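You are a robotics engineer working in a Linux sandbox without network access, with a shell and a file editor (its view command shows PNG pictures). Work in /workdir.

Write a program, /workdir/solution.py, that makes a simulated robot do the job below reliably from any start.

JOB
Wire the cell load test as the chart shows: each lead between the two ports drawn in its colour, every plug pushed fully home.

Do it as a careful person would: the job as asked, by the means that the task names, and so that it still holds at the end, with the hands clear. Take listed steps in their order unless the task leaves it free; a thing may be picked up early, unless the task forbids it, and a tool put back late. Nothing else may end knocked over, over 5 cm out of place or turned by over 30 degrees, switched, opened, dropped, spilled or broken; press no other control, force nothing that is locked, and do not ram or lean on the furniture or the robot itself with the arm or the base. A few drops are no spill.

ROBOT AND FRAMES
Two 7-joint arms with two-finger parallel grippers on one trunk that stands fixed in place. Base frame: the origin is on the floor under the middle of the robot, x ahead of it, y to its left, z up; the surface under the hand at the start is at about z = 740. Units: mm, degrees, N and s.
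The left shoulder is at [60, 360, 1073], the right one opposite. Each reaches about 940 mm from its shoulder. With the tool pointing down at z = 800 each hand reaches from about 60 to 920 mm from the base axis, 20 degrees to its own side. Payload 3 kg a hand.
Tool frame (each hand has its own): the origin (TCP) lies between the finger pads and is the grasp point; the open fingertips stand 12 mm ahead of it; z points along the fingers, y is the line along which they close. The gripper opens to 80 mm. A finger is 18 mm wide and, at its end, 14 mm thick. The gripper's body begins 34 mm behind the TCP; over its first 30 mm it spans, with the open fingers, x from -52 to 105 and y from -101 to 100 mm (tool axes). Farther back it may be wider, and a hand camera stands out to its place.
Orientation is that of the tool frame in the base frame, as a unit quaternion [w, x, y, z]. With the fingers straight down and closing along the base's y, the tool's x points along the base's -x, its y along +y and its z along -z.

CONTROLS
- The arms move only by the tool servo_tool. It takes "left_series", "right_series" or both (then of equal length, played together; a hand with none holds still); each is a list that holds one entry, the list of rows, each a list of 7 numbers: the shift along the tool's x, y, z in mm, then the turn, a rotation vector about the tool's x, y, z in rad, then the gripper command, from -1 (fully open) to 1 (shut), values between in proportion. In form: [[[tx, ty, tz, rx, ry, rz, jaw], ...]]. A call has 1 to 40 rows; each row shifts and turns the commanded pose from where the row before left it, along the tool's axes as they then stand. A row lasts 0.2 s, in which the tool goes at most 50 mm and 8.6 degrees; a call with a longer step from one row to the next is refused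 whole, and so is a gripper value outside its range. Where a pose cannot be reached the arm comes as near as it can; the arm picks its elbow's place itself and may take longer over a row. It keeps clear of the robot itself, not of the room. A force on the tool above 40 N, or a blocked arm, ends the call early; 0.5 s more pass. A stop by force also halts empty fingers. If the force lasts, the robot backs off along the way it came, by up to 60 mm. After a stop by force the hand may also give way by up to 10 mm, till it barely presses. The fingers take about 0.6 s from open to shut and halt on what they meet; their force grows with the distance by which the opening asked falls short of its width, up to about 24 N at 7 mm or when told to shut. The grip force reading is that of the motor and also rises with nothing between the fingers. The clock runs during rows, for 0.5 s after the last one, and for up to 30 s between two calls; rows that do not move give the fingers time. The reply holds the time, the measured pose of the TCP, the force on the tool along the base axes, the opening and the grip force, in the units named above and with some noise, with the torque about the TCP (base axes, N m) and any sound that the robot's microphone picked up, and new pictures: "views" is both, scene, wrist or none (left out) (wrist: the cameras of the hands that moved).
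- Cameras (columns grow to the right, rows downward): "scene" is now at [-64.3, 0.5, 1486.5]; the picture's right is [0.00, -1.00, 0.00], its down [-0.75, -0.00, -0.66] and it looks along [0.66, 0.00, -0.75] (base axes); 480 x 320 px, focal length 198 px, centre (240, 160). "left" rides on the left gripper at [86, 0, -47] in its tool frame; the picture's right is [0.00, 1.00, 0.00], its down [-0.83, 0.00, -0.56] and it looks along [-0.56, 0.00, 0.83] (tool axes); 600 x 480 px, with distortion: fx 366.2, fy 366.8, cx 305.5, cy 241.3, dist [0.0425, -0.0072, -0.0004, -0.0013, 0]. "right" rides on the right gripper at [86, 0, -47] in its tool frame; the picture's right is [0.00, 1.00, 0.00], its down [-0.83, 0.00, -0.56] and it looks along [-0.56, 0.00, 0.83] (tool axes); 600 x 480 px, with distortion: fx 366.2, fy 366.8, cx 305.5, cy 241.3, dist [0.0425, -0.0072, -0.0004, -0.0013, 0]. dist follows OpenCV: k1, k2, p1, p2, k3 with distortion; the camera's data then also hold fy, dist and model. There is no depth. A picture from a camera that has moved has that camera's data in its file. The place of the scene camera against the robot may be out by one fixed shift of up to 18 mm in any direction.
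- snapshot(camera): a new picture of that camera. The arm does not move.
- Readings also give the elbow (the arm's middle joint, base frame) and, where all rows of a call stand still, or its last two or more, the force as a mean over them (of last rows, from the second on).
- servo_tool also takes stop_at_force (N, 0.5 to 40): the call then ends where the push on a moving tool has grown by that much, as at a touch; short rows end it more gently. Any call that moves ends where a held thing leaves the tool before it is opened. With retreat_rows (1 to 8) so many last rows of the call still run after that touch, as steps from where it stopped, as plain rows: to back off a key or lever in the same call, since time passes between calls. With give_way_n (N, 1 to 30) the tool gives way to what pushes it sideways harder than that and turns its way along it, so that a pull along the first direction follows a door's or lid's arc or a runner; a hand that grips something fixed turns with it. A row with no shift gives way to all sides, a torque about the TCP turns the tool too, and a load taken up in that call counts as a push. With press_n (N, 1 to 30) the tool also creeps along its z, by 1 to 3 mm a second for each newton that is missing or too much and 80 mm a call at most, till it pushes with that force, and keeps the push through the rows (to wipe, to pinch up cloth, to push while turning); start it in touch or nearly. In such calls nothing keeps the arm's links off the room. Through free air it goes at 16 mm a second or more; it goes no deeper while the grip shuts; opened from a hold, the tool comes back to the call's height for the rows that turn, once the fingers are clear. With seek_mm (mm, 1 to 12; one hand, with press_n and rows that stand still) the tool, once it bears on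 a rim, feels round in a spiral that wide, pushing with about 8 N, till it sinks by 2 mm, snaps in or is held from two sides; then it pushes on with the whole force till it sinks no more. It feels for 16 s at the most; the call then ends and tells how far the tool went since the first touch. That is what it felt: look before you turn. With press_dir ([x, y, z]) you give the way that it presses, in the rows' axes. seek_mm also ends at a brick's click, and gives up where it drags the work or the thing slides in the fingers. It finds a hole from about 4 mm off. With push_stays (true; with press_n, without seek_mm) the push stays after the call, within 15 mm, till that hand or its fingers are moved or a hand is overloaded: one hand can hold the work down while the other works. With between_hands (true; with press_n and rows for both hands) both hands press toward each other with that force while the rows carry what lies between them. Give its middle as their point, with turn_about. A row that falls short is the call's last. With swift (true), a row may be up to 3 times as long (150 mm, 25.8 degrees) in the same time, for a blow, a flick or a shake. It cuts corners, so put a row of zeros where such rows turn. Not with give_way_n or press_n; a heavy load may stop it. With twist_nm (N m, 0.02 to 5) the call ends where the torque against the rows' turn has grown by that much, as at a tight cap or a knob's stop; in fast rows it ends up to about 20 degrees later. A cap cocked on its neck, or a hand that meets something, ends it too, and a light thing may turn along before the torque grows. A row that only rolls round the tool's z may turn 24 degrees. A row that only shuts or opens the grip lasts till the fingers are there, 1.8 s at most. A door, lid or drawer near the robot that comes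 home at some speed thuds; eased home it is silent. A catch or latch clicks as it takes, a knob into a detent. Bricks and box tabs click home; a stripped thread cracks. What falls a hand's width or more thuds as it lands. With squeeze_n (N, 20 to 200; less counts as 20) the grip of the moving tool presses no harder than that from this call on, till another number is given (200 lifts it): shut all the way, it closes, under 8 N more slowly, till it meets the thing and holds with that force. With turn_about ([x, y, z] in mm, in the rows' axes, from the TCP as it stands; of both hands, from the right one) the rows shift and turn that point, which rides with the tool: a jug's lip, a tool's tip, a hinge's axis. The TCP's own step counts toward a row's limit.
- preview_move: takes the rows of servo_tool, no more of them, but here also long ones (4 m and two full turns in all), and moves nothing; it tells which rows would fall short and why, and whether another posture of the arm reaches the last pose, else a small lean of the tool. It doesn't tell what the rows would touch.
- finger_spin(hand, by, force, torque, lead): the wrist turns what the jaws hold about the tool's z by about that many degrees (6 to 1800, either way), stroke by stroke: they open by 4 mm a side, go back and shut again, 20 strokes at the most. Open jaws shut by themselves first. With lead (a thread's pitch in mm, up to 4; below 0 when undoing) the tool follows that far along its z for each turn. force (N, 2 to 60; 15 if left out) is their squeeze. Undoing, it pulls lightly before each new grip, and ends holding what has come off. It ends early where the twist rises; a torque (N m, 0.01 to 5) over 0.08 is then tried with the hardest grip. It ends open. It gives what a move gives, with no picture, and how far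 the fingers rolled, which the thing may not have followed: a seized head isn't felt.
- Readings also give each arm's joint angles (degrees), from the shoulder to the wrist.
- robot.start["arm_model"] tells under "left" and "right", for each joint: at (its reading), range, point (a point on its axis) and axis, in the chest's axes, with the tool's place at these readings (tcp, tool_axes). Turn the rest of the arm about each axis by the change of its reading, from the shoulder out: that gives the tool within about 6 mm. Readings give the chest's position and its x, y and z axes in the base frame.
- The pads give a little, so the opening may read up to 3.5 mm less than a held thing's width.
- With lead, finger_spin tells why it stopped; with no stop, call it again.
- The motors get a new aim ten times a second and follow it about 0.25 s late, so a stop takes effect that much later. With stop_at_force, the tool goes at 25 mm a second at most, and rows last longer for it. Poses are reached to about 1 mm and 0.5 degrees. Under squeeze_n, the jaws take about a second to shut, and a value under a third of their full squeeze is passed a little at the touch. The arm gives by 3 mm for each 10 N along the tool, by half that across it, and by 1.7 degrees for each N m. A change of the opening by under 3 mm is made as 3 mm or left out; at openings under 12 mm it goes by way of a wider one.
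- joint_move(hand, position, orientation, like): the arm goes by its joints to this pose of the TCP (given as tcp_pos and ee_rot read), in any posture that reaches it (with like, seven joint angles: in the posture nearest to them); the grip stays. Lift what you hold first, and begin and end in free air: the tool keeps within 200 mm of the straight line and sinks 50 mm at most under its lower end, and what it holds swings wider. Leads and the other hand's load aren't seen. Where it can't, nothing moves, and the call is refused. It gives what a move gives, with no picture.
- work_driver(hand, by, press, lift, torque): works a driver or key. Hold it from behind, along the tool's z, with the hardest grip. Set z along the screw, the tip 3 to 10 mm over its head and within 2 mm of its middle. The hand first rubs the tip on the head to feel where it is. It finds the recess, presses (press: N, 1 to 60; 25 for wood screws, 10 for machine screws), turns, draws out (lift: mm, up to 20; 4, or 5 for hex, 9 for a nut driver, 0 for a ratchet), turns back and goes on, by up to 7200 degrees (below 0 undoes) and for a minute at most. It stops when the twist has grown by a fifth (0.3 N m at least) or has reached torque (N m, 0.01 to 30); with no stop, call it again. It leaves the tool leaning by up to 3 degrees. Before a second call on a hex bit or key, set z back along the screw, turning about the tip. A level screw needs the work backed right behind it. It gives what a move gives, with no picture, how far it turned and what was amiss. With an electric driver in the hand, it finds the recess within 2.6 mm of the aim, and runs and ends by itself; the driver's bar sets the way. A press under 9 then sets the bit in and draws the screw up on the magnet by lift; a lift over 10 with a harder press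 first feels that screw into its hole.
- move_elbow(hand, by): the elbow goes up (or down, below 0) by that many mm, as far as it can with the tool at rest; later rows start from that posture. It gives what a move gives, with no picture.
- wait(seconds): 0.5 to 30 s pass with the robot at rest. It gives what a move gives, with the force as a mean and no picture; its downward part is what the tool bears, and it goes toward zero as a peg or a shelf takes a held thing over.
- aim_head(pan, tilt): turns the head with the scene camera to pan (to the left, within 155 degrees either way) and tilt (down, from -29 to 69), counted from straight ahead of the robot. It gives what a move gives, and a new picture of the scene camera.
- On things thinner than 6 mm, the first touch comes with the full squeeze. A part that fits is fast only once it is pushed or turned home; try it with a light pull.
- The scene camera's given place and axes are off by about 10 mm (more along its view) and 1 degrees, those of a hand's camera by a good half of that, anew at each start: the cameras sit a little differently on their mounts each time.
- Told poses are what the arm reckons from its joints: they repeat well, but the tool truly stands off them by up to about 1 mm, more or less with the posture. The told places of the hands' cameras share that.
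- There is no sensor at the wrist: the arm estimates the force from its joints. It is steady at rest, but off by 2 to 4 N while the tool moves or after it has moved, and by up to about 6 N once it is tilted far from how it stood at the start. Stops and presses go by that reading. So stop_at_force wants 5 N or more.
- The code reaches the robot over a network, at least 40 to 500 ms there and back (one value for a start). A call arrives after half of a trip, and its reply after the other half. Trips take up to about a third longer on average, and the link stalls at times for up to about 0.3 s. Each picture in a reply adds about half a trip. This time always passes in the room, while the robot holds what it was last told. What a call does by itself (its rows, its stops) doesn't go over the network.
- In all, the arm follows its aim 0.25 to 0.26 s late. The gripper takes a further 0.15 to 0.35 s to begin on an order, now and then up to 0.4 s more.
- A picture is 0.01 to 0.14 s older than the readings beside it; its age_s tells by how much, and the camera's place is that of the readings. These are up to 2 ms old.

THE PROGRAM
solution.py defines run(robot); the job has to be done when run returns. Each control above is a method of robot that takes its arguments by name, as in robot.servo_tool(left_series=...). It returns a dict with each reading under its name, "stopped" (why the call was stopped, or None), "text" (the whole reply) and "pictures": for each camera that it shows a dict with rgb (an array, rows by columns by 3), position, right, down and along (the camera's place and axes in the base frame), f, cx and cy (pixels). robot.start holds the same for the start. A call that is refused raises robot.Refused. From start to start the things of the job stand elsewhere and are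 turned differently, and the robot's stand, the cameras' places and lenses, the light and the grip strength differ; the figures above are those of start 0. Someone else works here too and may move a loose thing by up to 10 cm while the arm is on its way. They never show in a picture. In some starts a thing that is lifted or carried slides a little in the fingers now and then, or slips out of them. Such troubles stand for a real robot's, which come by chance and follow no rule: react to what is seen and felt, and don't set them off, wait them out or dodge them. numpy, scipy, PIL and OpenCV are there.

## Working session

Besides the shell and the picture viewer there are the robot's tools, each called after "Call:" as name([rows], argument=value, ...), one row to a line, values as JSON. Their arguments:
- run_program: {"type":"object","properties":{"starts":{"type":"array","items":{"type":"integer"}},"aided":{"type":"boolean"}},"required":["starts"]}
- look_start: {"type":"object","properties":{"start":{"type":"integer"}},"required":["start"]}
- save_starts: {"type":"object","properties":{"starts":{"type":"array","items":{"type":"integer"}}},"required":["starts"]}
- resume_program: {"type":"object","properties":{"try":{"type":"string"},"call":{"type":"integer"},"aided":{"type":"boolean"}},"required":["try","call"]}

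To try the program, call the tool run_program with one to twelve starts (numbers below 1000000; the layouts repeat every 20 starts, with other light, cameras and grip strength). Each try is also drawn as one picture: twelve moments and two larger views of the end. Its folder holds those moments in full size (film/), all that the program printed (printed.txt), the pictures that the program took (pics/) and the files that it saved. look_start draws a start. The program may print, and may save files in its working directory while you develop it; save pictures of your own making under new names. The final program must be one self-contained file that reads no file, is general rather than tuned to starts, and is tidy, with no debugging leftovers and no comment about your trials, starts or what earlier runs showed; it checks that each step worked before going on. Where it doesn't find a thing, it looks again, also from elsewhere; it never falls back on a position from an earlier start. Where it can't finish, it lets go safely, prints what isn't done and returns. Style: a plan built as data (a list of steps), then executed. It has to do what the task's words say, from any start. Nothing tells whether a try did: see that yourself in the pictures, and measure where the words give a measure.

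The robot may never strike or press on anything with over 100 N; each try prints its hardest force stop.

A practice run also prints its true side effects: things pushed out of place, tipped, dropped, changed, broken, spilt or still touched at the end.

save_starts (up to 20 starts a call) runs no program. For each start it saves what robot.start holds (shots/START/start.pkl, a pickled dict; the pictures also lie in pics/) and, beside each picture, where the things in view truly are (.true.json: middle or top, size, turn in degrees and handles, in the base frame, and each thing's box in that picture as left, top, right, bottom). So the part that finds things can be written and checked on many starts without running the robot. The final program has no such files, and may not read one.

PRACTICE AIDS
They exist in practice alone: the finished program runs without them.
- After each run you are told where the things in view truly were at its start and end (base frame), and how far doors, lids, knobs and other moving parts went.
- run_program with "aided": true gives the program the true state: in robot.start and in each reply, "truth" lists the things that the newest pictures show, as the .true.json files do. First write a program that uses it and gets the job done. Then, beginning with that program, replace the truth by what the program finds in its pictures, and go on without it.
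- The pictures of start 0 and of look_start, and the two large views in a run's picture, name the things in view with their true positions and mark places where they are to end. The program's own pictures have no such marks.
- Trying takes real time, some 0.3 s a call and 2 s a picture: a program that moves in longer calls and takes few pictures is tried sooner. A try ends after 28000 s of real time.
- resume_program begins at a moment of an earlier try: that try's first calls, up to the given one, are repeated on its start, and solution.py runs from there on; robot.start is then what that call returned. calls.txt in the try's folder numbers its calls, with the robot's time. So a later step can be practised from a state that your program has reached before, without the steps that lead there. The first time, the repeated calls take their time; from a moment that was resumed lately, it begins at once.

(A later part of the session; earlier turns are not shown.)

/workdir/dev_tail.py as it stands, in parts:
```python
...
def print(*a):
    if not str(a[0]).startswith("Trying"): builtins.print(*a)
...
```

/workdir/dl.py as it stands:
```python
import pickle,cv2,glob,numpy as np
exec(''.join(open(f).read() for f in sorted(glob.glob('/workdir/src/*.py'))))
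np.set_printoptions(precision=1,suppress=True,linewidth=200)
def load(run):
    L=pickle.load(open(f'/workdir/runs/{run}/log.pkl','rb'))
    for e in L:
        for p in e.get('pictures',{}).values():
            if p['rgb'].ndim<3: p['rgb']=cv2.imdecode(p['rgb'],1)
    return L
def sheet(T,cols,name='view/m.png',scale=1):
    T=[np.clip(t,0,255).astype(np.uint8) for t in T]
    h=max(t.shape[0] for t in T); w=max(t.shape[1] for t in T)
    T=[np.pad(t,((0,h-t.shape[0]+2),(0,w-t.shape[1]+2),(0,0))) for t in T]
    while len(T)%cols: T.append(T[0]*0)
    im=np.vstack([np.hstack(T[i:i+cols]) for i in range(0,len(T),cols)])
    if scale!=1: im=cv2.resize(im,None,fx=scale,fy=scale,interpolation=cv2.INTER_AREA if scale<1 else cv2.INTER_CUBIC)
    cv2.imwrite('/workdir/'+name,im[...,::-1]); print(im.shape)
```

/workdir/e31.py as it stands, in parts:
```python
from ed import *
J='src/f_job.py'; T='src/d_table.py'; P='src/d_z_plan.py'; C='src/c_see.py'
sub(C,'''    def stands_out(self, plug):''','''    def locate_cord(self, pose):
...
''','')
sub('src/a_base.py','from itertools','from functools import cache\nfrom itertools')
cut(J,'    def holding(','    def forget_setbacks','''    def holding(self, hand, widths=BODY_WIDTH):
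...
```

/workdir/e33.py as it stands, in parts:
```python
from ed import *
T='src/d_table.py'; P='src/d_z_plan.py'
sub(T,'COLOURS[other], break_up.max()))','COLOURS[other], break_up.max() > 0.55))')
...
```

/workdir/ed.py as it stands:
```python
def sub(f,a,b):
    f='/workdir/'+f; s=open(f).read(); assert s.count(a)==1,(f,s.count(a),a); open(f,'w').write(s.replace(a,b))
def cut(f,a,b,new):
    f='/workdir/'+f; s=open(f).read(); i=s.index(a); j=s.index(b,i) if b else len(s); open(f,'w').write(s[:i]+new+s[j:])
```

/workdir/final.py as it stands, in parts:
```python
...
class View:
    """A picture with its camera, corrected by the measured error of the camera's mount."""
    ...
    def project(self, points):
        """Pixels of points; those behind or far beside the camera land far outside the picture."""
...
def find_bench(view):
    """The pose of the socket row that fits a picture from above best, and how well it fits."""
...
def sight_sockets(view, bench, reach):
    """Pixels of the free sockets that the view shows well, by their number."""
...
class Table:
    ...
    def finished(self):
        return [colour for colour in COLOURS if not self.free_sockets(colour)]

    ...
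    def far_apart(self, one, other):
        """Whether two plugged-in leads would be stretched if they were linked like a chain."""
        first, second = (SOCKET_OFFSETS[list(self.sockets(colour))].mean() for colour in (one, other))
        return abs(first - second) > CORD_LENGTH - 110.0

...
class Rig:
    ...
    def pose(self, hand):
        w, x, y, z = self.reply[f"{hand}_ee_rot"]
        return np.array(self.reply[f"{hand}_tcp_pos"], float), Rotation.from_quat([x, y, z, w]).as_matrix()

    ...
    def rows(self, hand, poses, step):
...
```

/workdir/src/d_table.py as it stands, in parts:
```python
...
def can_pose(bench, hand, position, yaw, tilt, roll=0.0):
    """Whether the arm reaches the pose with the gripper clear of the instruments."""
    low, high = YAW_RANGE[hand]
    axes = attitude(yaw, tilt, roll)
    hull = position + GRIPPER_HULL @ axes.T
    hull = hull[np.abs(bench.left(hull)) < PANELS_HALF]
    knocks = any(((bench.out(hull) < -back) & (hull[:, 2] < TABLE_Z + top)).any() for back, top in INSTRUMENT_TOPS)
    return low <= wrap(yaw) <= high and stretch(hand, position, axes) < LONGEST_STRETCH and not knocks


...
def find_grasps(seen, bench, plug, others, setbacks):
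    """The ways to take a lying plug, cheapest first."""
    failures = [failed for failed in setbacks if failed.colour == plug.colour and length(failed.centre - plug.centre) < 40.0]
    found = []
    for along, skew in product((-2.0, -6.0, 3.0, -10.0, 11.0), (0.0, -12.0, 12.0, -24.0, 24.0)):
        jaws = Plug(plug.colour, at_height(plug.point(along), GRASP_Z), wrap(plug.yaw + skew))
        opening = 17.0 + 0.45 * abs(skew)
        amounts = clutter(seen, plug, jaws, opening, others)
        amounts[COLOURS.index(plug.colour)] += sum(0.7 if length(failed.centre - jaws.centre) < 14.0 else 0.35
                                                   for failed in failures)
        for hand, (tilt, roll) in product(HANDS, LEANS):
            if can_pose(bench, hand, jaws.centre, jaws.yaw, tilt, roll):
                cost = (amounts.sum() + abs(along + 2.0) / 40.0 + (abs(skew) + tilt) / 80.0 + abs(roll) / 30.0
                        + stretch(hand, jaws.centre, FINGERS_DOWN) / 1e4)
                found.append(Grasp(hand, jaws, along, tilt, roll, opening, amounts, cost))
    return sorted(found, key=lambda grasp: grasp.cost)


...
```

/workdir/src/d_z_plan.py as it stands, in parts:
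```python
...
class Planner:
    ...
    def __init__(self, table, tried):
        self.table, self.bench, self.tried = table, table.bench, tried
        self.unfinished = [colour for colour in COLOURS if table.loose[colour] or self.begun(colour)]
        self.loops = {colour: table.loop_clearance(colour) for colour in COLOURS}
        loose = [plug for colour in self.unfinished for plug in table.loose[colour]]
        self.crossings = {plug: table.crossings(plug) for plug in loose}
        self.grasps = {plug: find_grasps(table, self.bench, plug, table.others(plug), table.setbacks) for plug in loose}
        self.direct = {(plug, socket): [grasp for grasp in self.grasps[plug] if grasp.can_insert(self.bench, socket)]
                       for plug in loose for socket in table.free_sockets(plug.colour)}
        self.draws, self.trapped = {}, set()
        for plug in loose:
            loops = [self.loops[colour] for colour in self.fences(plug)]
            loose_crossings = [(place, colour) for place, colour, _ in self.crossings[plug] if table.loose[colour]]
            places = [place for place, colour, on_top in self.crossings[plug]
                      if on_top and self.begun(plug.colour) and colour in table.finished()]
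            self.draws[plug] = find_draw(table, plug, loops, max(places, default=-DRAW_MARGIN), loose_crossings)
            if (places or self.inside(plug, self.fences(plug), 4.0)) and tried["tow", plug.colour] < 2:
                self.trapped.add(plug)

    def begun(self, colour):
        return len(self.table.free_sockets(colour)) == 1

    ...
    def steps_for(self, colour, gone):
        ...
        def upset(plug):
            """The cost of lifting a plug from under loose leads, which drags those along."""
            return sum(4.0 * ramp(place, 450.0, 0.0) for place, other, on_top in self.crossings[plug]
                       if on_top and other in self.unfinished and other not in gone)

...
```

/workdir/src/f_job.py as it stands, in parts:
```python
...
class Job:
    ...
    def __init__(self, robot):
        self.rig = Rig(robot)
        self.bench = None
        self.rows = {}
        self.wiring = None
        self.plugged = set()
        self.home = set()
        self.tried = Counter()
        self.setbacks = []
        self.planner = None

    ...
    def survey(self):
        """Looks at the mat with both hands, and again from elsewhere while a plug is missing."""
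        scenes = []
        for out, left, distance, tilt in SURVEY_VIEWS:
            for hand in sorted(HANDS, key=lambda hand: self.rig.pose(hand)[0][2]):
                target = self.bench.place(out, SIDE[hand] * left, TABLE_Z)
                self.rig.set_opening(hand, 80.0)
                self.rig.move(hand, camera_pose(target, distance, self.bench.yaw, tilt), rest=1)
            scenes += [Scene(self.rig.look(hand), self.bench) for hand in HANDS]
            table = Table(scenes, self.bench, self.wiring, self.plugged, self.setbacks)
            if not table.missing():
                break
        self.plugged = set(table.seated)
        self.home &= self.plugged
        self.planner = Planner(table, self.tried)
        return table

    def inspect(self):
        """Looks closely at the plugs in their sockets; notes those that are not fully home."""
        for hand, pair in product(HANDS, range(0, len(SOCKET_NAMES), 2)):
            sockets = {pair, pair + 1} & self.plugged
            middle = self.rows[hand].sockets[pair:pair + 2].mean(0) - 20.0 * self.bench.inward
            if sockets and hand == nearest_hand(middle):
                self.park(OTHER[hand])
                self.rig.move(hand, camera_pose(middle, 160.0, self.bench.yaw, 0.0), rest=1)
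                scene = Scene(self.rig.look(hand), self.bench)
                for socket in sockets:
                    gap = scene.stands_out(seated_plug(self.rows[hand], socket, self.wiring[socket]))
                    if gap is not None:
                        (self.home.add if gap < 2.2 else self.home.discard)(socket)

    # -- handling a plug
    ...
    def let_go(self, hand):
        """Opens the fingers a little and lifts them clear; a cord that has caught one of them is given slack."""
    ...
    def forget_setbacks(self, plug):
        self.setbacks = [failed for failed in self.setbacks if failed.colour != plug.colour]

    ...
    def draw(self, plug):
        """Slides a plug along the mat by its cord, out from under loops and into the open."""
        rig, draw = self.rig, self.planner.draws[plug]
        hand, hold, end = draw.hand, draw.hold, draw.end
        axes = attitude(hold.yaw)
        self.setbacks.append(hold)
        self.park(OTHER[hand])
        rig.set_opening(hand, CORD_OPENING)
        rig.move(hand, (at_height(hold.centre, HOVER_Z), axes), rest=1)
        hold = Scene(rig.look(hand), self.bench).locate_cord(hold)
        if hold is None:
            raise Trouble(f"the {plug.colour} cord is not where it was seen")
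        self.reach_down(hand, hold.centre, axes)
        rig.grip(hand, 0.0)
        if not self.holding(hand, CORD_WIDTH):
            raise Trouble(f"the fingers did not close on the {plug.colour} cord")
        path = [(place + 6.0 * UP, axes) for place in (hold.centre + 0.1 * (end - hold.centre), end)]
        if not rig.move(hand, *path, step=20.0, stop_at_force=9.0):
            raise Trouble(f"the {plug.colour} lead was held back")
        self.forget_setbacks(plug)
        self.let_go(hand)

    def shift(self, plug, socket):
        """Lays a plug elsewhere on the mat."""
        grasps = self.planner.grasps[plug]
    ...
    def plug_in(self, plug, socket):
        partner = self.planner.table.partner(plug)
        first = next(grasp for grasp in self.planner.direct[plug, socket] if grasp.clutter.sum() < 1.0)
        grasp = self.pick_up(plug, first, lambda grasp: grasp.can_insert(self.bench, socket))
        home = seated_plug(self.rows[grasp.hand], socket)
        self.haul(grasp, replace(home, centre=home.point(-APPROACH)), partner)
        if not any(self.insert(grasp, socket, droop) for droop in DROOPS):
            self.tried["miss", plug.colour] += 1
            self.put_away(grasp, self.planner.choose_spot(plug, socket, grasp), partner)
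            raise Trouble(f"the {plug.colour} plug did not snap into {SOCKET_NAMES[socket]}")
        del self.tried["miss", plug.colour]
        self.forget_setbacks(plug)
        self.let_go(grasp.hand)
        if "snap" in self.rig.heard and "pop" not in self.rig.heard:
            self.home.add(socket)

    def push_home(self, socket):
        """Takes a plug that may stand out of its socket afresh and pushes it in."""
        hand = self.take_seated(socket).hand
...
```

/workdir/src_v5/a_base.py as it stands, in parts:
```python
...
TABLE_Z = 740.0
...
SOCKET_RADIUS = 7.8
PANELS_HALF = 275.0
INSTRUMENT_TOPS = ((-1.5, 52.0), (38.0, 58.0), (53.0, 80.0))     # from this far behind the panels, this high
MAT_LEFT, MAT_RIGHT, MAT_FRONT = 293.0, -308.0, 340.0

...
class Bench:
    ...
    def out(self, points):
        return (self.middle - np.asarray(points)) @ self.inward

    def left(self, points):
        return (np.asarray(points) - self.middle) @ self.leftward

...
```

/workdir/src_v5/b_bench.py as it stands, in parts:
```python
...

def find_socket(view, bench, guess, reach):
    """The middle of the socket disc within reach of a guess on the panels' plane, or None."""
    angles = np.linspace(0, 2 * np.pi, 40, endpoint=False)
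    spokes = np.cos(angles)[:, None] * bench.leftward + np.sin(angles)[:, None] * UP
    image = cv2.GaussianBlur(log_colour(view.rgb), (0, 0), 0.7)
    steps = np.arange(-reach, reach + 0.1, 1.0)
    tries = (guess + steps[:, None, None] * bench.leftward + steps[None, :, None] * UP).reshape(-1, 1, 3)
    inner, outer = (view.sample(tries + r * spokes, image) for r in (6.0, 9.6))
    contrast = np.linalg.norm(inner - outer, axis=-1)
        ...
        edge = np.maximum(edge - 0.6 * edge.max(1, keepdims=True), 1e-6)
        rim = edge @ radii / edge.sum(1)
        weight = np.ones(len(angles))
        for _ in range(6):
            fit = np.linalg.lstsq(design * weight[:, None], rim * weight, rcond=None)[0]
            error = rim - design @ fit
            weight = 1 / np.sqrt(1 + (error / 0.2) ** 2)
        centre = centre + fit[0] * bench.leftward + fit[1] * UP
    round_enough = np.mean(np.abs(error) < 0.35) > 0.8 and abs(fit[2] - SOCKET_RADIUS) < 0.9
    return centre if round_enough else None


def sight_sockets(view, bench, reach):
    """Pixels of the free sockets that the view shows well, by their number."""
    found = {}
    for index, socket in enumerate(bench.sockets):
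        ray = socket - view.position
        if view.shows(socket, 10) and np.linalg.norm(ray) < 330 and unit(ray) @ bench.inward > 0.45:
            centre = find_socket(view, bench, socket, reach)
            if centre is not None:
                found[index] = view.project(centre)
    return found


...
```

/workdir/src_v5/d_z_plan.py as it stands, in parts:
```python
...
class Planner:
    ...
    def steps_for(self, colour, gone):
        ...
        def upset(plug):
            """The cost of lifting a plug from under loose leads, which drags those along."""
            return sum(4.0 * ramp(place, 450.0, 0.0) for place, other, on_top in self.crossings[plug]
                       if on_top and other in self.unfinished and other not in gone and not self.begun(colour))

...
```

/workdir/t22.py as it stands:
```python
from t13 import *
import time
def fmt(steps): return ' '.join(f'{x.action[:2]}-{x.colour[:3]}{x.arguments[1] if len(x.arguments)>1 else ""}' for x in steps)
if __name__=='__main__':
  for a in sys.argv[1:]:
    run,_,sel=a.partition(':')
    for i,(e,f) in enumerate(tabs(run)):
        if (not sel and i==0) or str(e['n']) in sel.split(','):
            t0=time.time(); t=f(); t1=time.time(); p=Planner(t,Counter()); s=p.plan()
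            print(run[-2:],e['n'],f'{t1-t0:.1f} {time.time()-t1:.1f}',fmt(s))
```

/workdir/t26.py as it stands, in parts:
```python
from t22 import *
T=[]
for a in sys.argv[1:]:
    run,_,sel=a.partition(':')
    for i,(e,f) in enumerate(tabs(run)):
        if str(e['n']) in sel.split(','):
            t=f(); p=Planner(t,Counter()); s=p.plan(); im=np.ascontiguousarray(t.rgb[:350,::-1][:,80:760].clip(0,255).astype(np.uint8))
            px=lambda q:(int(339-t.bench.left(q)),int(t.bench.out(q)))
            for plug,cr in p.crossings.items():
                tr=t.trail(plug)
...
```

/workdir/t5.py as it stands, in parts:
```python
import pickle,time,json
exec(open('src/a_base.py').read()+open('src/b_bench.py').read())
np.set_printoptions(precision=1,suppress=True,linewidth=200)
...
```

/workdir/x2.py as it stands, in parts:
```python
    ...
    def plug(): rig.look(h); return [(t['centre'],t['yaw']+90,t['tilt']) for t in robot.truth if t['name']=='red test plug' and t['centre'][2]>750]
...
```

```bash
cd /workdir && python3 - <<'E'
from ed import *
sub('src/a_base.py','''INSTRUMENT_TOPS = ((-1.5, 52.0), (38.0, 58.0), (53.0, 80.0))     # from this far behind the panels, this high
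''','''# What stands behind the panels: from how far back, how high, its middle (to the left) and half its width.
INSTRUMENT_TOPS = ((-1.5, 52.0, 0.0, 275.0), (38.0, 58.0, 0.0, 275.0), (53.0, 80.0, 0.0, 275.0),
                   (16.0, 59.5, 214.0, 45.0), (16.0, 59.5, -98.0, 45.0))
''')
sub('src/a_base.py','PANELS_HALF = 275.0\n','')
sub('src/d_table.py','''    hull = hull[np.abs(bench.left(hull)) < PANELS_HALF]
    knocks = any(((bench.out(hull) < -back) & (hull[:, 2] < TABLE_Z + top)).any() for back, top in INSTRUMENT_TOPS)
''','''    out, left = bench.out(hull), bench.left(hull)
    knocks = any(((out < -back) & (hull[:, 2] < TABLE_Z + top) & (np.abs(left - middle) < half)).any()
                 for back, top, middle, half in INSTRUMENT_TOPS)
''')
sub('src/d_table.py','(-2.0, -6.0, 3.0, -10.0, 11.0)','(-3.0, -7.0, 2.0, -10.0, 11.0)')
sub('src/d_table.py','abs(along + 2.0) / 40.0','abs(along + 3.0) / 40.0')
sub('src/f_job.py','''                    if gap is not None:
                        (self.home.add if gap < 2.2 else self.home.discard)(socket)
''','''                    if gap is not None and gap > (2.6 if socket in self.pushed else 1.2):
                        self.home.discard(socket)
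''')
sub('src/f_job.py','''        self.home = set()
''','''        self.home = set()
        self.pushed = set()
''')
sub('src/f_job.py','''        self.home &= self.plugged
''','''        self.home &= self.plugged
        self.pushed &= self.plugged
''')
sub('src/f_job.py','''        self.forget_setbacks(plug)
        self.let_go(grasp.hand)
        if "snap" in self.rig.heard and "pop" not in self.rig.heard:
''','''        self.forget_setbacks(plug)
        fingers_on_panel = self.rows[grasp.hand].out(self.rig.pose(grasp.hand)[0]) < 12.0
        self.let_go(grasp.hand)
        if "snap" in self.rig.heard and "pop" not in self.rig.heard and not fingers_on_panel:
''')
sub('src/f_job.py','''            self.home.add(socket)
        self.let_go(hand)
''','''            self.home.add(socket)
            self.pushed.add(socket)
        self.let_go(hand)
''')
E
sh mk.sh; python3 t26.py 021_start44:106,125,355 021_start45:173,190 021_start43:87,104,130,170
```

```text
(792, 1534, 3)
```

View /workdir/view/m.png

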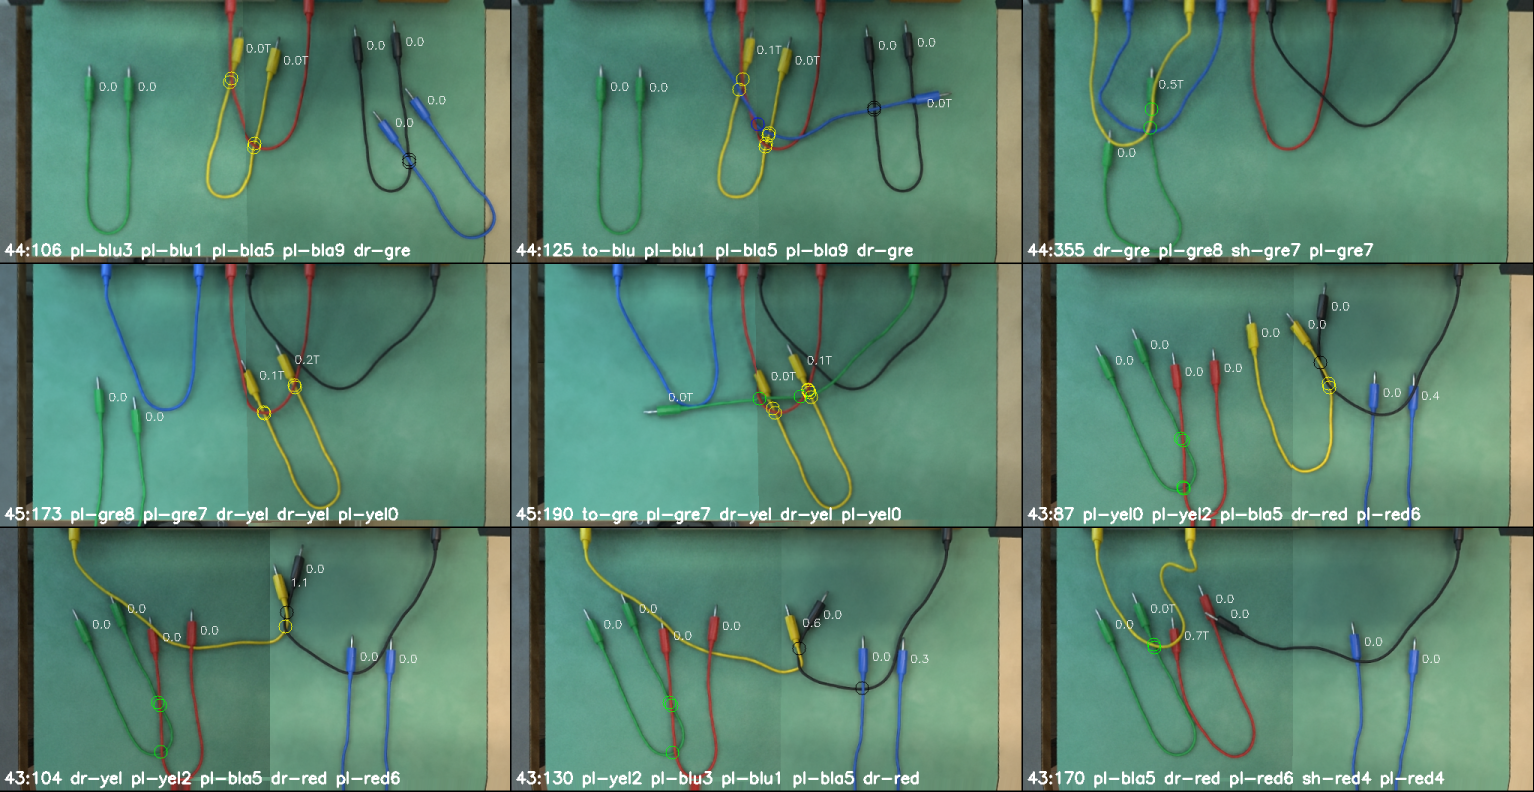

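```bash
cd /workdir && python3 - <<'E'
from ed import *
sub('src/d_z_plan.py','''                       if on_top and other in self.unfinished and other not in gone)''','''                       if on_top and other in self.unfinished and other not in gone and not self.begun(colour))''')
sub('src/d_z_plan.py','''                      if on_top and self.begun(plug.colour) and colour in table.finished()]''','''                      if on_top and self.begun(plug.colour) and colour in table.finished()
                      and (place < 70.0 or table.far_apart(colour, plug.colour))]''')
E
sh mk.sh; python3 t22.py 021_start44:125 021_start45:190 021_start43:87
```

```text
44 125 2.0 1.3 pl-blu1 pl-bla5 pl-bla9 dr-gre pl-gre8 pl-gre7 dr-yel dr-yel pl-yel0 pl-yel2
45 190 2.2 0.6 pl-gre7 dr-yel dr-yel pl-yel0 pl-yel2
43 87 1.7 1.6 pl-bla5 pl-red6 pl-red4 pl-blu3 pl-blu1 dr-gre pl-gre8 pl-gre7 dr-yel dr-yel pl-yel0 pl-yel2
```

Call:
run_program(starts=[50,51,52,53,54,55,56,57,58,59])

```text
start 50: the program ran to its end; ended at 717 s after 272 calls; force stops 0; side effects: none; picture: runs/023_start50/film.png
truly, at the start (base frame, mm): yellow test lead middle [468.0, -61.0, 743.0]; yellow test plug middle [588.0, -36.0, 746.0], turned -91.0 degrees; yellow test plug middle [588.0, -88.0, 746.0], turned -91.0 degrees; blue test lead middle [497.0, -232.0, 743.0]; blue test plug middle [618.0, -255.0, 746.0], turned -114.0 degrees; blue test plug middle [597.0, -303.0, 746.0], turned -110.0 degrees; red test lead middle [448.0, 96.0, 743.0]; red test plug middle [569.0, 70.0, 746.0], turned -114.0 degrees; red test plug middle [547.0, 23.0, 746.0], turned -114.0 degrees; green test lead middle [444.0, 253.0, 743.0]; green test plug middle [562.0, 216.0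, 746.0], turned -120.0 degrees; green test plug middle [536.0, 171.0, 746.0], turned -120.0 degrees; black test lead middle [454.0, -208.0, 744.0]; black test plug middle [556.0, -139.0, 746.0], turned -69.0 degrees; black test plug middle [576.0, -187.0, 746.0], turned -67.0 degrees; orange director element middle [487.0, -406.0, 753.0], turned -87.0 degrees
truly, at the end (base frame, mm): yellow test lead middle [572.0, 108.0, 750.0]; yellow test plug middle [668.0, 196.0, 766.0], turned -90.0 degrees; yellow test plug middle [668.0, 80.0, 766.0], turned -90.0 degrees; blue test lead middle [563.0, 92.0, 754.0]; blue test plug middle [668.0, 40.0, 766.0], turned -90.0 degrees; blue test plug middle [668.0, 156.0, 766.0], turned -89.0 degrees; red test lead middle [555.0, -71.0, 752.0]; red test plug middle [668.0, 0.0, 766.0], turned -90.0 degrees; red test plug middle [669.0, -116.0, 766.0], turned -90.0 degrees; green test lead middle [550.0, -193.0, 752.0]; green test plug middle [669.0, -156.0, 766.0], turned -90.0 degrees; green test plug middle [669.0, -232.0, 766.0], turned -90.0 degrees; black test lead middle [566.0, -156.0, 752.0]; black test plug middle [669.0, -40.0, 766.0], turned -90.0 degrees; black test plug middle [669.0, -272.0, 766.0], turned -90.0 degrees; orange director element middle [487.0, -406.0, 753.0], turned -87.0 degrees
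All ten plugs are home as the chart shows.

start 51: the program ran to its end; ended at 1678 s after 547 calls; force stops 0; side effects: none; picture: runs/023_start51/film.png
truly, at the start (base frame, mm): yellow test lead middle [532.0, -145.0, 743.0]; yellow test plug middle [651.0, -122.0, 746.0], turned -97.0 degrees; yellow test plug middle [654.0, -173.0, 746.0], turned -89.0 degrees; blue test lead middle [562.0, -401.0, 743.0]; blue test plug middle [684.0, -390.0, 746.0], turned -97.0 degrees; blue test plug middle [678.0, -441.0, 746.0], turned -97.0 degrees; red test lead middle [524.0, -39.0, 744.0]; red test plug middle [646.0, -32.0, 746.0], turned -98.0 degrees; red test plug middle [639.0, -83.0, 746.0], turned -99.0 degrees; green test lead middle [593.0, -37.0, 743.0]; green test plug middle [716.0, -30.0, 746.0], turned -100.0 degrees; green test plug middle [707.0, -82.0, 746.0], turned -100.0 degrees; black test lead middle [502.0, -167.0, 743.0]; black test plug middle [615.0, -219.0, 746.0], turned -130.0 degrees; black test plug middle [581.0, -259.0, 746.0], turned -121.0 degrees; orange director element middle [587.0, -506.0, 753.0], turned -87.0 degrees
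truly, at the end (base frame, mm): yellow test lead middle [674.0, 2.0, 759.0]; yellow test plug middle [768.0, 96.0, 766.0], turned -90.0 degrees; yellow test plug middle [768.0, -20.0, 766.0], turned 90.0 degrees; blue test lead middle [661.0, -1.0, 759.0]; blue test plug middle [768.0, -60.0, 766.0], turned -90.0 degrees; blue test plug middle [768.0, 56.0, 766.0], turned -90.0 degrees; red test lead middle [652.0, -162.0, 752.0]; red test plug middle [769.0, -100.0, 766.0], turned -90.0 degrees; red test plug middle [769.0, -216.0, 766.0], turned -90.0 degrees; green test lead middle [650.0, -290.0, 752.0]; green test plug middle [769.0, -256.0, 766.0], turned -90.0 degrees; green test plug middle [769.0, -332.0, 766.0], turned -90.0 degrees; black test lead middle [749.0, -279.0, 758.0]; black test plug middle [768.0, -140.0, 766.0], turned -89.0 degrees; black test plug middle [769.0, -372.0, 766.0], turned 11.0 degrees; orange director element middle [587.0, -506.0, 753.0], turned -87.0 degrees
All ten plugs are home as the chart shows.

start 52: the program ran to its end; ended at 930 s after 352 calls; force stops 0; side effects: none; picture: runs/023_start52/film.png
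truly, at the start (base frame, mm): yellow test lead middle [482.0, -126.0, 743.0]; yellow test plug middle [605.0, -112.0, 746.0], turned -96.0 degrees; yellow test plug middle [600.0, -164.0, 746.0], turned -96.0 degrees; blue test lead middle [469.0, -304.0, 743.0]; blue test plug middle [586.0, -341.0, 746.0], turned -120.0 degrees; blue test plug middle [560.0, -386.0, 746.0], turned -120.0 degrees; red test lead middle [547.0, -45.0, 743.0]; red test plug middle [669.0, -28.0, 746.0], turned -94.0 degrees; red test plug middle [665.0, -80.0, 746.0], turned -94.0 degrees; green test lead middle [444.0, -4.0, 743.0]; green test plug middle [567.0, 8.0, 746.0], turned -97.0 degrees; green test plug middle [561.0, -44.0, 746.0], turned -97.0 degrees; black test lead middle [495.0, -221.0, 743.0]; black test plug middle [618.0, -213.0, 746.0], turned -99.0 degrees; black test plug middle [611.0, -265.0, 746.0], turned -99.0 degrees; orange director element middle [537.0, -506.0, 753.0], turned -87.0 degrees
truly, at the end (base frame, mm): yellow test lead middle [602.0, 44.0, 750.0]; yellow test plug middle [718.0, 96.0, 766.0], turned -90.0 degrees; yellow test plug middle [718.0, -20.0, 766.0], turned -90.0 degrees; blue test lead middle [613.0, -5.0, 752.0]; blue test plug middle [719.0, -60.0, 766.0], turned -90.0 degrees; blue test plug middle [718.0, 56.0, 766.0], turned -90.0 degrees; red test lead middle [601.0, -156.0, 753.0]; red test plug middle [718.0, -100.0, 766.0], turned -90.0 degrees; red test plug middle [718.0, -216.0, 766.0], turned -90.0 degrees; green test lead middle [603.0, -294.0, 764.0]; green test plug middle [719.0, -332.0, 766.0], turned -90.0 degrees; green test plug middle [719.0, -256.0, 766.0], turned 90.0 degrees; black test lead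 middle [616.0, -255.0, 752.0]; black test plug middle [719.0, -140.0, 766.0], turned -90.0 degrees; black test plug middle [719.0, -372.0, 766.0], turned -90.0 degrees; orange director element middle [537.0, -506.0, 753.0], turned -87.0 degrees
All ten plugs are home as the chart shows.

start 53: the program ran to its end; ended at 694 s after 267 calls; force stops 0; side effects: none; picture: runs/023_start53/film.png
truly, at the start (base frame, mm): yellow test lead middle [497.0, -71.0, 743.0]; yellow test plug middle [618.0, -46.0, 746.0], turned -91.0 degrees; yellow test plug middle [618.0, -98.0, 746.0], turned -91.0 degrees; blue test lead middle [408.0, -305.0, 743.0]; blue test plug middle [511.0, -238.0, 746.0], turned -69.0 degrees; blue test plug middle [529.0, -286.0, 746.0], turned -69.0 degrees; red test lead middle [491.0, 16.0, 743.0]; red test plug middle [602.0, 69.0, 746.0], turned -77.0 degrees; red test plug middle [614.0, 18.0, 746.0], turned -77.0 degrees; green test lead middle [408.0, 142.0, 743.0]; green test plug middle [519.0, 195.0, 746.0], turned -77.0 degrees; green test plug middle [531.0, 144.0, 746.0], turned -77.0 degrees; black test lead middle [503.0, -160.0, 743.0]; black test plug middle [626.0, -173.0, 746.0], turned -108.0 degrees; black test plug middle [610.0, -223.0, 746.0], turned -108.0 degrees; orange director element middle [487.0, -406.0, 753.0], turned -87.0 degrees
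truly, at the end (base frame, mm): yellow test lead middle [551.0, 133.0, 752.0]; yellow test plug middle [668.0, 196.0, 766.0], turned -89.0 degrees; yellow test plug middle [668.0, 80.0, 766.0], turned -90.0 degrees; blue test lead middle [563.0, 95.0, 754.0]; blue test plug middle [668.0, 40.0, 766.0], turned -90.0 degrees; blue test plug middle [668.0, 156.0, 766.0], turned -90.0 degrees; red test lead middle [551.0, -60.0, 751.0]; red test plug middle [668.0, 0.0, 766.0], turned -90.0 degrees; red test plug middle [669.0, -116.0, 766.0], turned -90.0 degrees; green test lead middle [550.0, -192.0, 752.0]; green test plug middle [669.0, -156.0, 766.0], turned -91.0 degrees; green test plug middle [669.0, -232.0, 766.0], turned -90.0 degrees; black test lead middle [566.0, -156.0, 752.0]; black test plug middle [668.0, -40.0, 766.0], turned -90.0 degrees; black test plug middle [669.0, -272.0, 766.0], turned -90.0 degrees; orange director element middle [487.0, -406.0, 753.0], turned -87.0 degrees
All ten plugs are home as the chart shows.

start 54: the program ran to its end; ended at 728 s after 260 calls; force stops 0; side effects: none; picture: runs/023_start54/film.png
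truly, at the start (base frame, mm): yellow test lead middle [443.0, -113.0, 743.0]; yellow test plug middle [543.0, -42.0, 746.0], turned -67.0 degrees; yellow test plug middle [564.0, -89.0, 746.0], turned -67.0 degrees; blue test lead middle [430.0, -314.0, 743.0]; blue test plug middle [542.0, -262.0, 746.0], turned -77.0 degrees; blue test plug middle [553.0, -312.0, 746.0], turned -77.0 degrees; red test lead middle [441.0, 85.0, 743.0]; red test plug middle [560.0, 56.0, 746.0], turned -116.0 degrees; red test plug middle [538.0, 9.0, 746.0], turned -116.0 degrees; green test lead middle [426.0, 201.0, 743.0]; green test plug middle [545.0, 170.0, 746.0], turned -117.0 degrees; green test plug middle [521.0, 124.0, 746.0], turned -117.0 degrees; black test lead middle [494.0, -216.0, 743.0]; black test plug middle [617.0, -208.0, 746.0], turned -98.0 degrees; black test plug middle [610.0, -259.0, 746.0], turned -98.0 degrees; orange director element middle [487.0, -406.0, 753.0], turned -87.0 degrees
truly, at the end (base frame, mm): yellow test lead middle [553.0, 147.0, 752.0]; yellow test plug middle [668.0, 196.0, 766.0], turned -90.0 degrees; yellow test plug middle [668.0, 80.0, 766.0], turned -90.0 degrees; blue test lead middle [563.0, 97.0, 753.0]; blue test plug middle [668.0, 40.0, 766.0], turned -90.0 degrees; blue test plug middle [668.0, 156.0, 766.0], turned -90.0 degrees; red test lead middle [551.0, -58.0, 753.0]; red test plug middle [668.0, 0.0, 766.0], turned -90.0 degrees; red test plug middle [668.0, -116.0, 766.0], turned -90.0 degrees; green test lead middle [550.0, -194.0, 752.0]; green test plug middle [669.0, -156.0, 766.0], turned -90.0 degrees; green test plug middle [669.0, -232.0, 766.0], turned -90.0 degrees; black test lead middle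 [566.0, -156.0, 752.0]; black test plug middle [669.0, -40.0, 766.0], turned -90.0 degrees; black test plug middle [669.0, -272.0, 766.0], turned -90.0 degrees; orange director element middle [487.0, -406.0, 753.0], turned -87.0 degrees
All ten plugs are home as the chart shows.

start 55: the program ran to its end; ended at 43 s after 37 calls; force stops 0; side effects: none; picture: runs/023_start55/film.png
truly, at the start (base frame, mm): yellow test lead middle [538.0, 1.0, 743.0]; yellow test plug middle [659.0, 25.0, 746.0], turned -91.0 degrees; yellow test plug middle [658.0, -27.0, 746.0], turned -91.0 degrees; blue test lead middle [511.0, -242.0, 743.0]; blue test plug middle [628.0, -206.0, 746.0], turned -85.0 degrees; blue test plug middle [633.0, -258.0, 746.0], turned -85.0 degrees; red test lead middle [453.0, 38.0, 744.0]; red test plug middle [584.0, 53.0, 746.0], turned -95.0 degrees; red test plug middle [561.0, 0.0, 746.0], turned -89.0 degrees; green test lead middle [502.0, 265.0, 743.0]; green test plug middle [625.0, 279.0, 746.0], turned -96.0 degrees; green test plug middle [619.0, 227.0, 746.0], turned -96.0 degrees; black test lead middle [533.0, -114.0, 743.0]; black test plug middle [655.0, -93.0, 746.0], turned -92.0 degrees; black test plug middle [653.0, -145.0, 746.0], turned -92.0 degrees; dipole lid middle [642.0, -355.0, 746.0], turned -82.0 degrees
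truly, at the end (base frame, mm): yellow test lead middle [538.0, 1.0, 743.0]; yellow test plug middle [659.0, 25.0, 746.0], turned -91.0 degrees; yellow test plug middle [658.0, -27.0, 746.0], turned -91.0 degrees; blue test lead middle [511.0, -242.0, 743.0]; blue test plug middle [628.0, -206.0, 746.0], turned -85.0 degrees; blue test plug middle [633.0, -258.0, 746.0], turned -85.0 degrees; red test lead middle [453.0, 38.0, 744.0]; red test plug middle [584.0, 53.0, 746.0], turned -95.0 degrees; red test plug middle [561.0, 0.0, 746.0], turned -89.0 degrees; green test lead middle [502.0, 265.0, 743.0]; green test plug middle [625.0, 279.0, 746.0], turned -96.0 degrees; green test plug middle [619.0, 227.0, 746.0], turned -96.0 degrees; black test lead middle [533.0, -114.0, 743.0]; black test plug middle [655.0, -93.0, 746.0], turned -92.0 degrees; black test plug middle [653.0, -145.0, 746.0], turned -92.0 degrees; green director element middle [537.0, -417.0, 753.0], turned -94.0 degrees
Stopped: the right camera could not be calibrated.
Not done: VOLTS +, VOLTS -, CELL S+, CELL S-, CELL OUT+, CELL OUT-, AMPS +, AMPS -, LOAD +, LOAD -.

start 56: the program ran to its end; ended at 952 s after 326 calls; force stops 0; side effects: none; picture: runs/023_start56/film.png
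truly, at the start (base frame, mm): yellow test lead middle [463.0, -21.0, 743.0]; yellow test plug middle [573.0, 35.0, 746.0], turned -76.0 degrees; yellow test plug middle [586.0, -16.0, 746.0], turned -77.0 degrees; blue test lead middle [376.0, -252.0, 743.0]; red test lead middle [423.0, 126.0, 743.0]; red test plug middle [545.0, 145.0, 746.0], turned -94.0 degrees; green test lead middle [497.0, 217.0, 743.0]; green test plug middle [613.0, 260.0, 746.0], turned -82.0 degrees; green test plug middle [620.0, 209.0, 746.0], turned -82.0 degrees; black test lead middle [420.0, -74.0, 743.0]; black test plug middle [542.0, -63.0, 746.0], turned -97.0 degrees; black test plug middle [537.0, -115.0, 746.0], turned -98.0 degrees; dipole lid middle [592.0, -355.0, 746.0], turned -82.0 degrees; orange director element middle [487.0, -356.0, 753.0], turned -87.0 degrees; green director element middle [487.0, -417.0, 753.0], turned -94.0 degrees; wiring chart middle [909.0, 0.0, 873.0], turned -92.0 degrees
truly, at the end (base frame, mm): yellow test lead middle [555.0, 169.0, 751.0]; yellow test plug middle [668.0, 130.0, 766.0], turned -90.0 degrees; blue test lead middle [562.0, 148.0, 753.0]; blue test plug middle [668.0, 90.0, 766.0], turned -90.0 degrees; red test lead middle [552.0, -17.0, 753.0]; red test plug middle [668.0, 50.0, 766.0], turned -90.0 degrees; red test plug middle [668.0, -66.0, 766.0], turned -90.0 degrees; green test lead middle [550.0, -146.0, 752.0]; green test plug middle [668.0, -106.0, 766.0], turned -90.0 degrees; green test plug middle [669.0, -182.0, 766.0], turned -90.0 degrees; black test lead middle [567.0, -101.0, 752.0]; black test plug middle [668.0, 10.0, 766.0], turned -90.0 degrees; black test plug middle [669.0, -222.0, 766.0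], turned -90.0 degrees; green director element middle [487.0, -417.0, 753.0], turned -94.0 degrees; black dipole element middle [487.0, -478.0, 757.0], turned -88.0 degrees; orange director element middle [487.0, -356.0, 753.0], turned -87.0 degrees
All ten plugs are home as the chart shows.

start 57: the program ran to its end; ended at 962 s after 329 calls; force stops 0; side effects: none; picture: runs/023_start57/film.png
truly, at the start (base frame, mm): yellow test lead middle [566.0, -125.0, 743.0]; yellow test plug middle [673.0, -64.0, 746.0], turned -73.0 degrees; yellow test plug middle [688.0, -114.0, 746.0], turned -73.0 degrees; blue test lead middle [601.0, -400.0, 743.0]; blue test plug middle [691.0, -320.0, 746.0], turned -55.0 degrees; blue test plug middle [721.0, -363.0, 746.0], turned -55.0 degrees; red test lead middle [584.0, -6.0, 743.0]; red test plug middle [698.0, 38.0, 746.0], turned -81.0 degrees; red test plug middle [707.0, -13.0, 746.0], turned -81.0 degrees; green test lead middle [472.0, 8.0, 743.0]; green test plug middle [585.0, 56.0, 746.0], turned -79.0 degrees; green test plug middle [596.0, 5.0, 746.0], turned -79.0 degrees; black test lead middle [570.0, -237.0, 743.0]; black test plug middle [691.0, -214.0, 746.0], turned -91.0 degrees; black test plug middle [689.0, -266.0, 746.0], turned -91.0 degrees; orange director element middle [587.0, -456.0, 753.0], turned -87.0 degrees
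truly, at the end (base frame, mm): yellow test lead middle [651.0, 88.0, 752.0]; yellow test plug middle [768.0, 146.0, 766.0], turned -90.0 degrees; yellow test plug middle [768.0, 30.0, 766.0], turned -90.0 degrees; blue test lead middle [664.0, 44.0, 754.0]; blue test plug middle [768.0, -10.0, 766.0], turned -90.0 degrees; blue test plug middle [768.0, 106.0, 766.0], turned -89.0 degrees; red test lead middle [651.0, -109.0, 753.0]; red test plug middle [768.0, -50.0, 766.0], turned -90.0 degrees; red test plug middle [769.0, -166.0, 766.0], turned -90.0 degrees; green test lead middle [650.0, -246.0, 752.0]; green test plug middle [769.0, -206.0, 766.0], turned -90.0 degrees; green test plug middle [769.0, -282.0, 766.0], turned -90.0 degrees; black test lead middle [666.0, -204.0, 751.0]; black test plug middle [768.0, -90.0, 766.0], turned -90.0 degrees; black test plug middle [769.0, -322.0, 766.0], turned -90.0 degrees; orange director element middle [587.0, -456.0, 753.0], turned -87.0 degrees
All ten plugs are home as the chart shows.

start 58: the program ran to its end; ended at 1129 s after 420 calls; force stops 0; side effects: none; picture: runs/023_start58/film.png
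truly, at the start (base frame, mm): yellow test lead middle [426.0, -63.0, 744.0]; yellow test plug middle [544.0, -74.0, 746.0], turned -108.0 degrees; yellow test plug middle [538.0, -120.0, 746.0], turned -107.0 degrees; blue test lead middle [431.0, -337.0, 743.0]; blue test plug middle [541.0, -283.0, 746.0], turned -76.0 degrees; blue test plug middle [554.0, -333.0, 746.0], turned -76.0 degrees; red test lead middle [473.0, -6.0, 744.0]; red test plug middle [589.0, 36.0, 746.0], turned -81.0 degrees; red test plug middle [596.0, -16.0, 746.0], turned -85.0 degrees; green test lead middle [418.0, 152.0, 743.0]; green test plug middle [539.0, 132.0, 746.0], turned -112.0 degrees; green test plug middle [520.0, 84.0, 746.0], turned -112.0 degrees; black test lead middle [430.0, -228.0, 743.0]; black test plug middle [535.0, -164.0, 746.0], turned -71.0 degrees; black test plug middle [552.0, -213.0, 746.0], turned -71.0 degrees; orange director element middle [487.0, -456.0, 753.0], turned -87.0 degrees
truly, at the end (base frame, mm): yellow test lead middle [623.0, 35.0, 761.0]; yellow test plug middle [668.0, 30.0, 766.0], turned 90.0 degrees; yellow test plug middle [668.0, 146.0, 766.0], turned -89.0 degrees; blue test lead middle [561.0, 48.0, 754.0]; blue test plug middle [666.0, -10.0, 766.0], turned -90.0 degrees; blue test plug middle [668.0, 106.0, 766.0], turned -90.0 degrees; red test lead middle [626.0, -48.0, 765.0]; red test plug middle [668.0, -50.0, 766.0], turned 90.0 degrees; red test plug middle [669.0, -166.0, 766.0], turned 90.0 degrees; green test lead middle [630.0, -264.0, 756.0]; green test plug middle [669.0, -282.0, 766.0], turned 90.0 degrees; green test plug middle [669.0, -206.0, 766.0], turned 146.0 degrees; black test lead middle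 [566.0, -205.0, 752.0]; black test plug middle [669.0, -90.0, 766.0], turned -90.0 degrees; black test plug middle [669.0, -322.0, 766.0], turned -90.0 degrees; orange director element middle [487.0, -456.0, 753.0], turned -87.0 degrees
All ten plugs are home as the chart shows.

start 59: the program ran to its end; ended at 893 s after 287 calls; force stops 1, the hardest at 40 N; side effects: none; picture: runs/023_start59/film.png
truly, at the start (base frame, mm): yellow test lead middle [520.0, -13.0, 743.0]; yellow test plug middle [636.0, -20.0, 746.0], turned -108.0 degrees; yellow test plug middle [635.0, -72.0, 746.0], turned -107.0 degrees; blue test lead middle [559.0, -330.0, 743.0]; blue test plug middle [648.0, -244.0, 746.0], turned -58.0 degrees; blue test plug middle [675.0, -288.0, 746.0], turned -58.0 degrees; red test lead middle [556.0, 46.0, 744.0]; red test plug middle [682.0, 73.0, 746.0], turned -88.0 degrees; red test plug middle [671.0, 21.0, 746.0], turned -91.0 degrees; green test lead middle [585.0, 154.0, 743.0]; green test plug middle [687.0, 224.0, 746.0], turned -68.0 degrees; green test plug middle [707.0, 175.0, 746.0], turned -68.0 degrees; black test lead middle [577.0, -90.0, 743.0]; black test plug middle [699.0, -118.0, 746.0], turned -121.0 degrees; black test plug middle [672.0, -163.0, 746.0], turned -121.0 degrees; orange director element middle [587.0, -406.0, 753.0], turned -87.0 degrees
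truly, at the end (base frame, mm): yellow test lead middle [680.0, 96.0, 762.0]; yellow test plug middle [768.0, 80.0, 766.0], turned 90.0 degrees; yellow test plug middle [768.0, 196.0, 766.0], turned -90.0 degrees; blue test lead middle [664.0, 81.0, 775.0]; blue test plug middle [768.0, 40.0, 766.0], turned -90.0 degrees; blue test plug middle [768.0, 156.0, 766.0], turned -90.0 degrees; red test lead middle [679.0, -23.0, 762.0]; red test plug middle [768.0, 0.0, 766.0], turned -68.0 degrees; red test plug middle [768.0, -116.0, 766.0], turned 90.0 degrees; green test lead middle [650.0, -192.0, 751.0]; green test plug middle [768.0, -156.0, 766.0], turned -90.0 degrees; green test plug middle [769.0, -232.0, 766.0], turned -90.0 degrees; black test lead middle [666.0, -158.0, 751.0]; black test plug middle [768.0, -40.0, 766.0], turned -90.0 degrees; black test plug middle [769.0, -272.0, 766.0], turned -90.0 degrees; orange director element middle [587.0, -406.0, 753.0], turned -87.0 degrees
All ten plugs are home as the chart shows.
```

```bash
cd /workdir && cat > t34.py <<'E'
from dl import *
import sys
L=load(sys.argv[1]); P=[e for e in L if e.get('pictures')]
first=[e for e in P if e['tag']=='do']; cal=[e for e in P if e['tag']=='calibrate']
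for e in first[:4]:
    b,s=find_bench(View(list(e['pictures'].values())[0])); print(e['n'],b,s)
best=max((find_bench(View(list(e['pictures'].values())[0])) for e in first),key=lambda f:f[1])[0]
T=[]
for e in first[:2]+cal[:6]:
    v=View(list(e['pictures'].values())[0]); im=v.rgb.copy(); f=sight_sockets(v,best,14) if e['tag']!='do' else {}
    for s in best.sockets: cv2.circle(im,tuple(int(x) for x in v.project(s)),3,(255,255,0),-1)
    for p in f.values(): cv2.circle(im,tuple(int(x) for x in p),4,(0,255,255),-1)
    T.append(im)
print([len(sight_sockets(View(list(e['pictures'].values())[0]),best,14)) for e in cal])
sheet(T,4,scale=.62)
E
python3 t34.py 023_start55
```

```text
2 Bench(middle=array([730.,  18., 766.]), yaw=0.0) 9.757858276367188
3 Bench(middle=array([720.,  10., 766.]), yaw=1.0) 7.879967212677002
[1, 0, 0, 0, 0, 0, 0, 0, 1, 0, 0, 0, 1, 0, 0, 0]
(598, 1493, 3)
```

View /workdir/view/m.png

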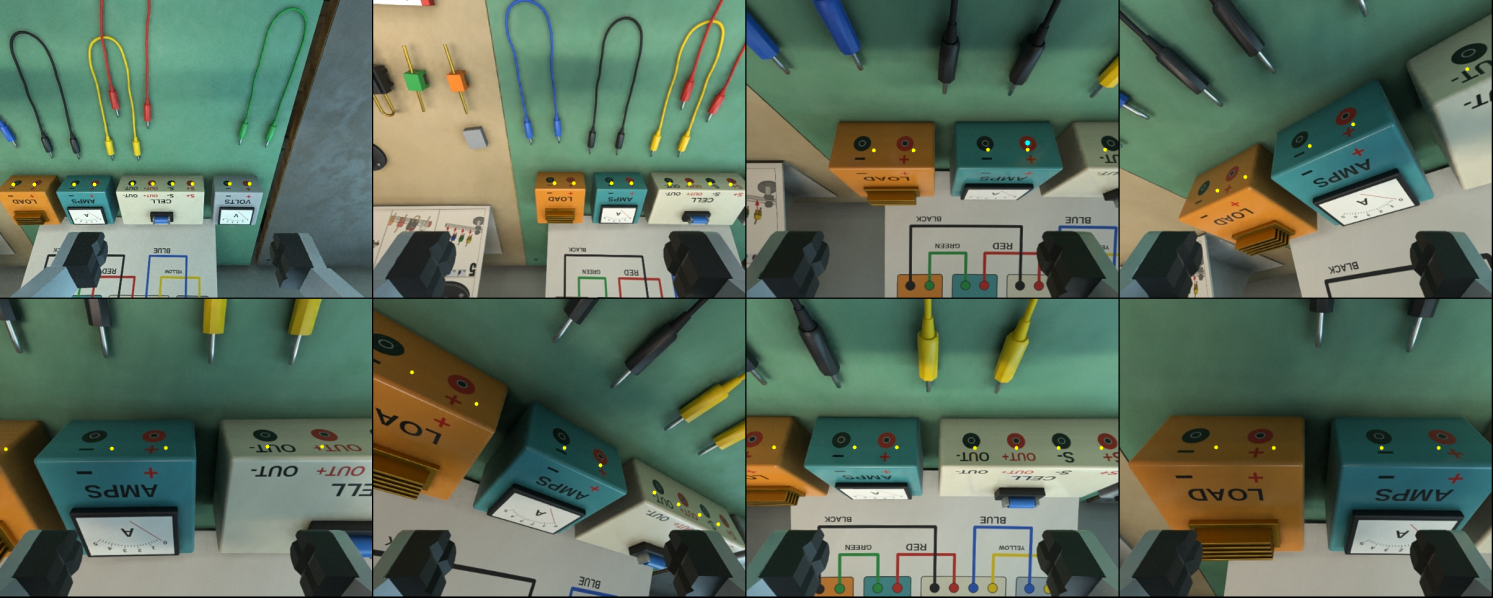

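```bash
cd /workdir && cat > t35.py <<'E'
from dl import *
import sys
src=open('src/b_bench.py').read(); i=src.index('def find_socket'); j=src.index('def sight_sockets')
exec(src[i:j].replace("    round_enough =","    print(f'({(centre-guess)@bench.leftward:.0f},{(centre-guess)[2]:.0f} r{fit[2]:.1f} q{np.mean(np.abs(error)<0.35):.2f})',end='')\n    round_enough ="))
for run in sys.argv[1:]:
    L=load(run); P=[e for e in L if e.get('pictures')]
    first=[e for e in P if e['tag']=='do']; cal=[e for e in P if e['tag']=='calibrate']
    best=max((find_bench(View(list(e['pictures'].values())[0])) for e in first),key=lambda f:f[1])[0]
    for e in cal[:5]: sight_sockets(View(list(e['pictures'].values())[0]),best,14); print()
    p=list(cal[0]['pictures'].values())[0]; print({k:v for k,v in p.items() if k!='rgb'})
E
python3 t35.py 023_start55 023_start54
```

```text
{'position': array([ 522. , -152.7,  867.2]), 'right': array([0., 1., 0.]), 'down': array([ 0.4, -0. ,  0.9]), 'along': array([ 0.9, -0. , -0.4]), 'f': 366.2, 'cx': 305.5, 'cy': 241.3, 'fy': 366.8, 'dist': array([ 0., -0., -0., -0.,  0.]), 'model': 'radial', 'age_s': 0.034}





{'position': array([ 470.5, -205.7,  867.4]), 'right': array([-0.,  1., -0.]), 'down': array([0.4, 0. , 0.9]), 'along': array([ 0.9,  0. , -0.4]), 'f': 366.2, 'cx': 305.5, 'cy': 241.3, 'fy': 366.8, 'dist': array([ 0., -0., -0., -0.,  0.]), 'model': 'radial', 'age_s': 0.026}
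```

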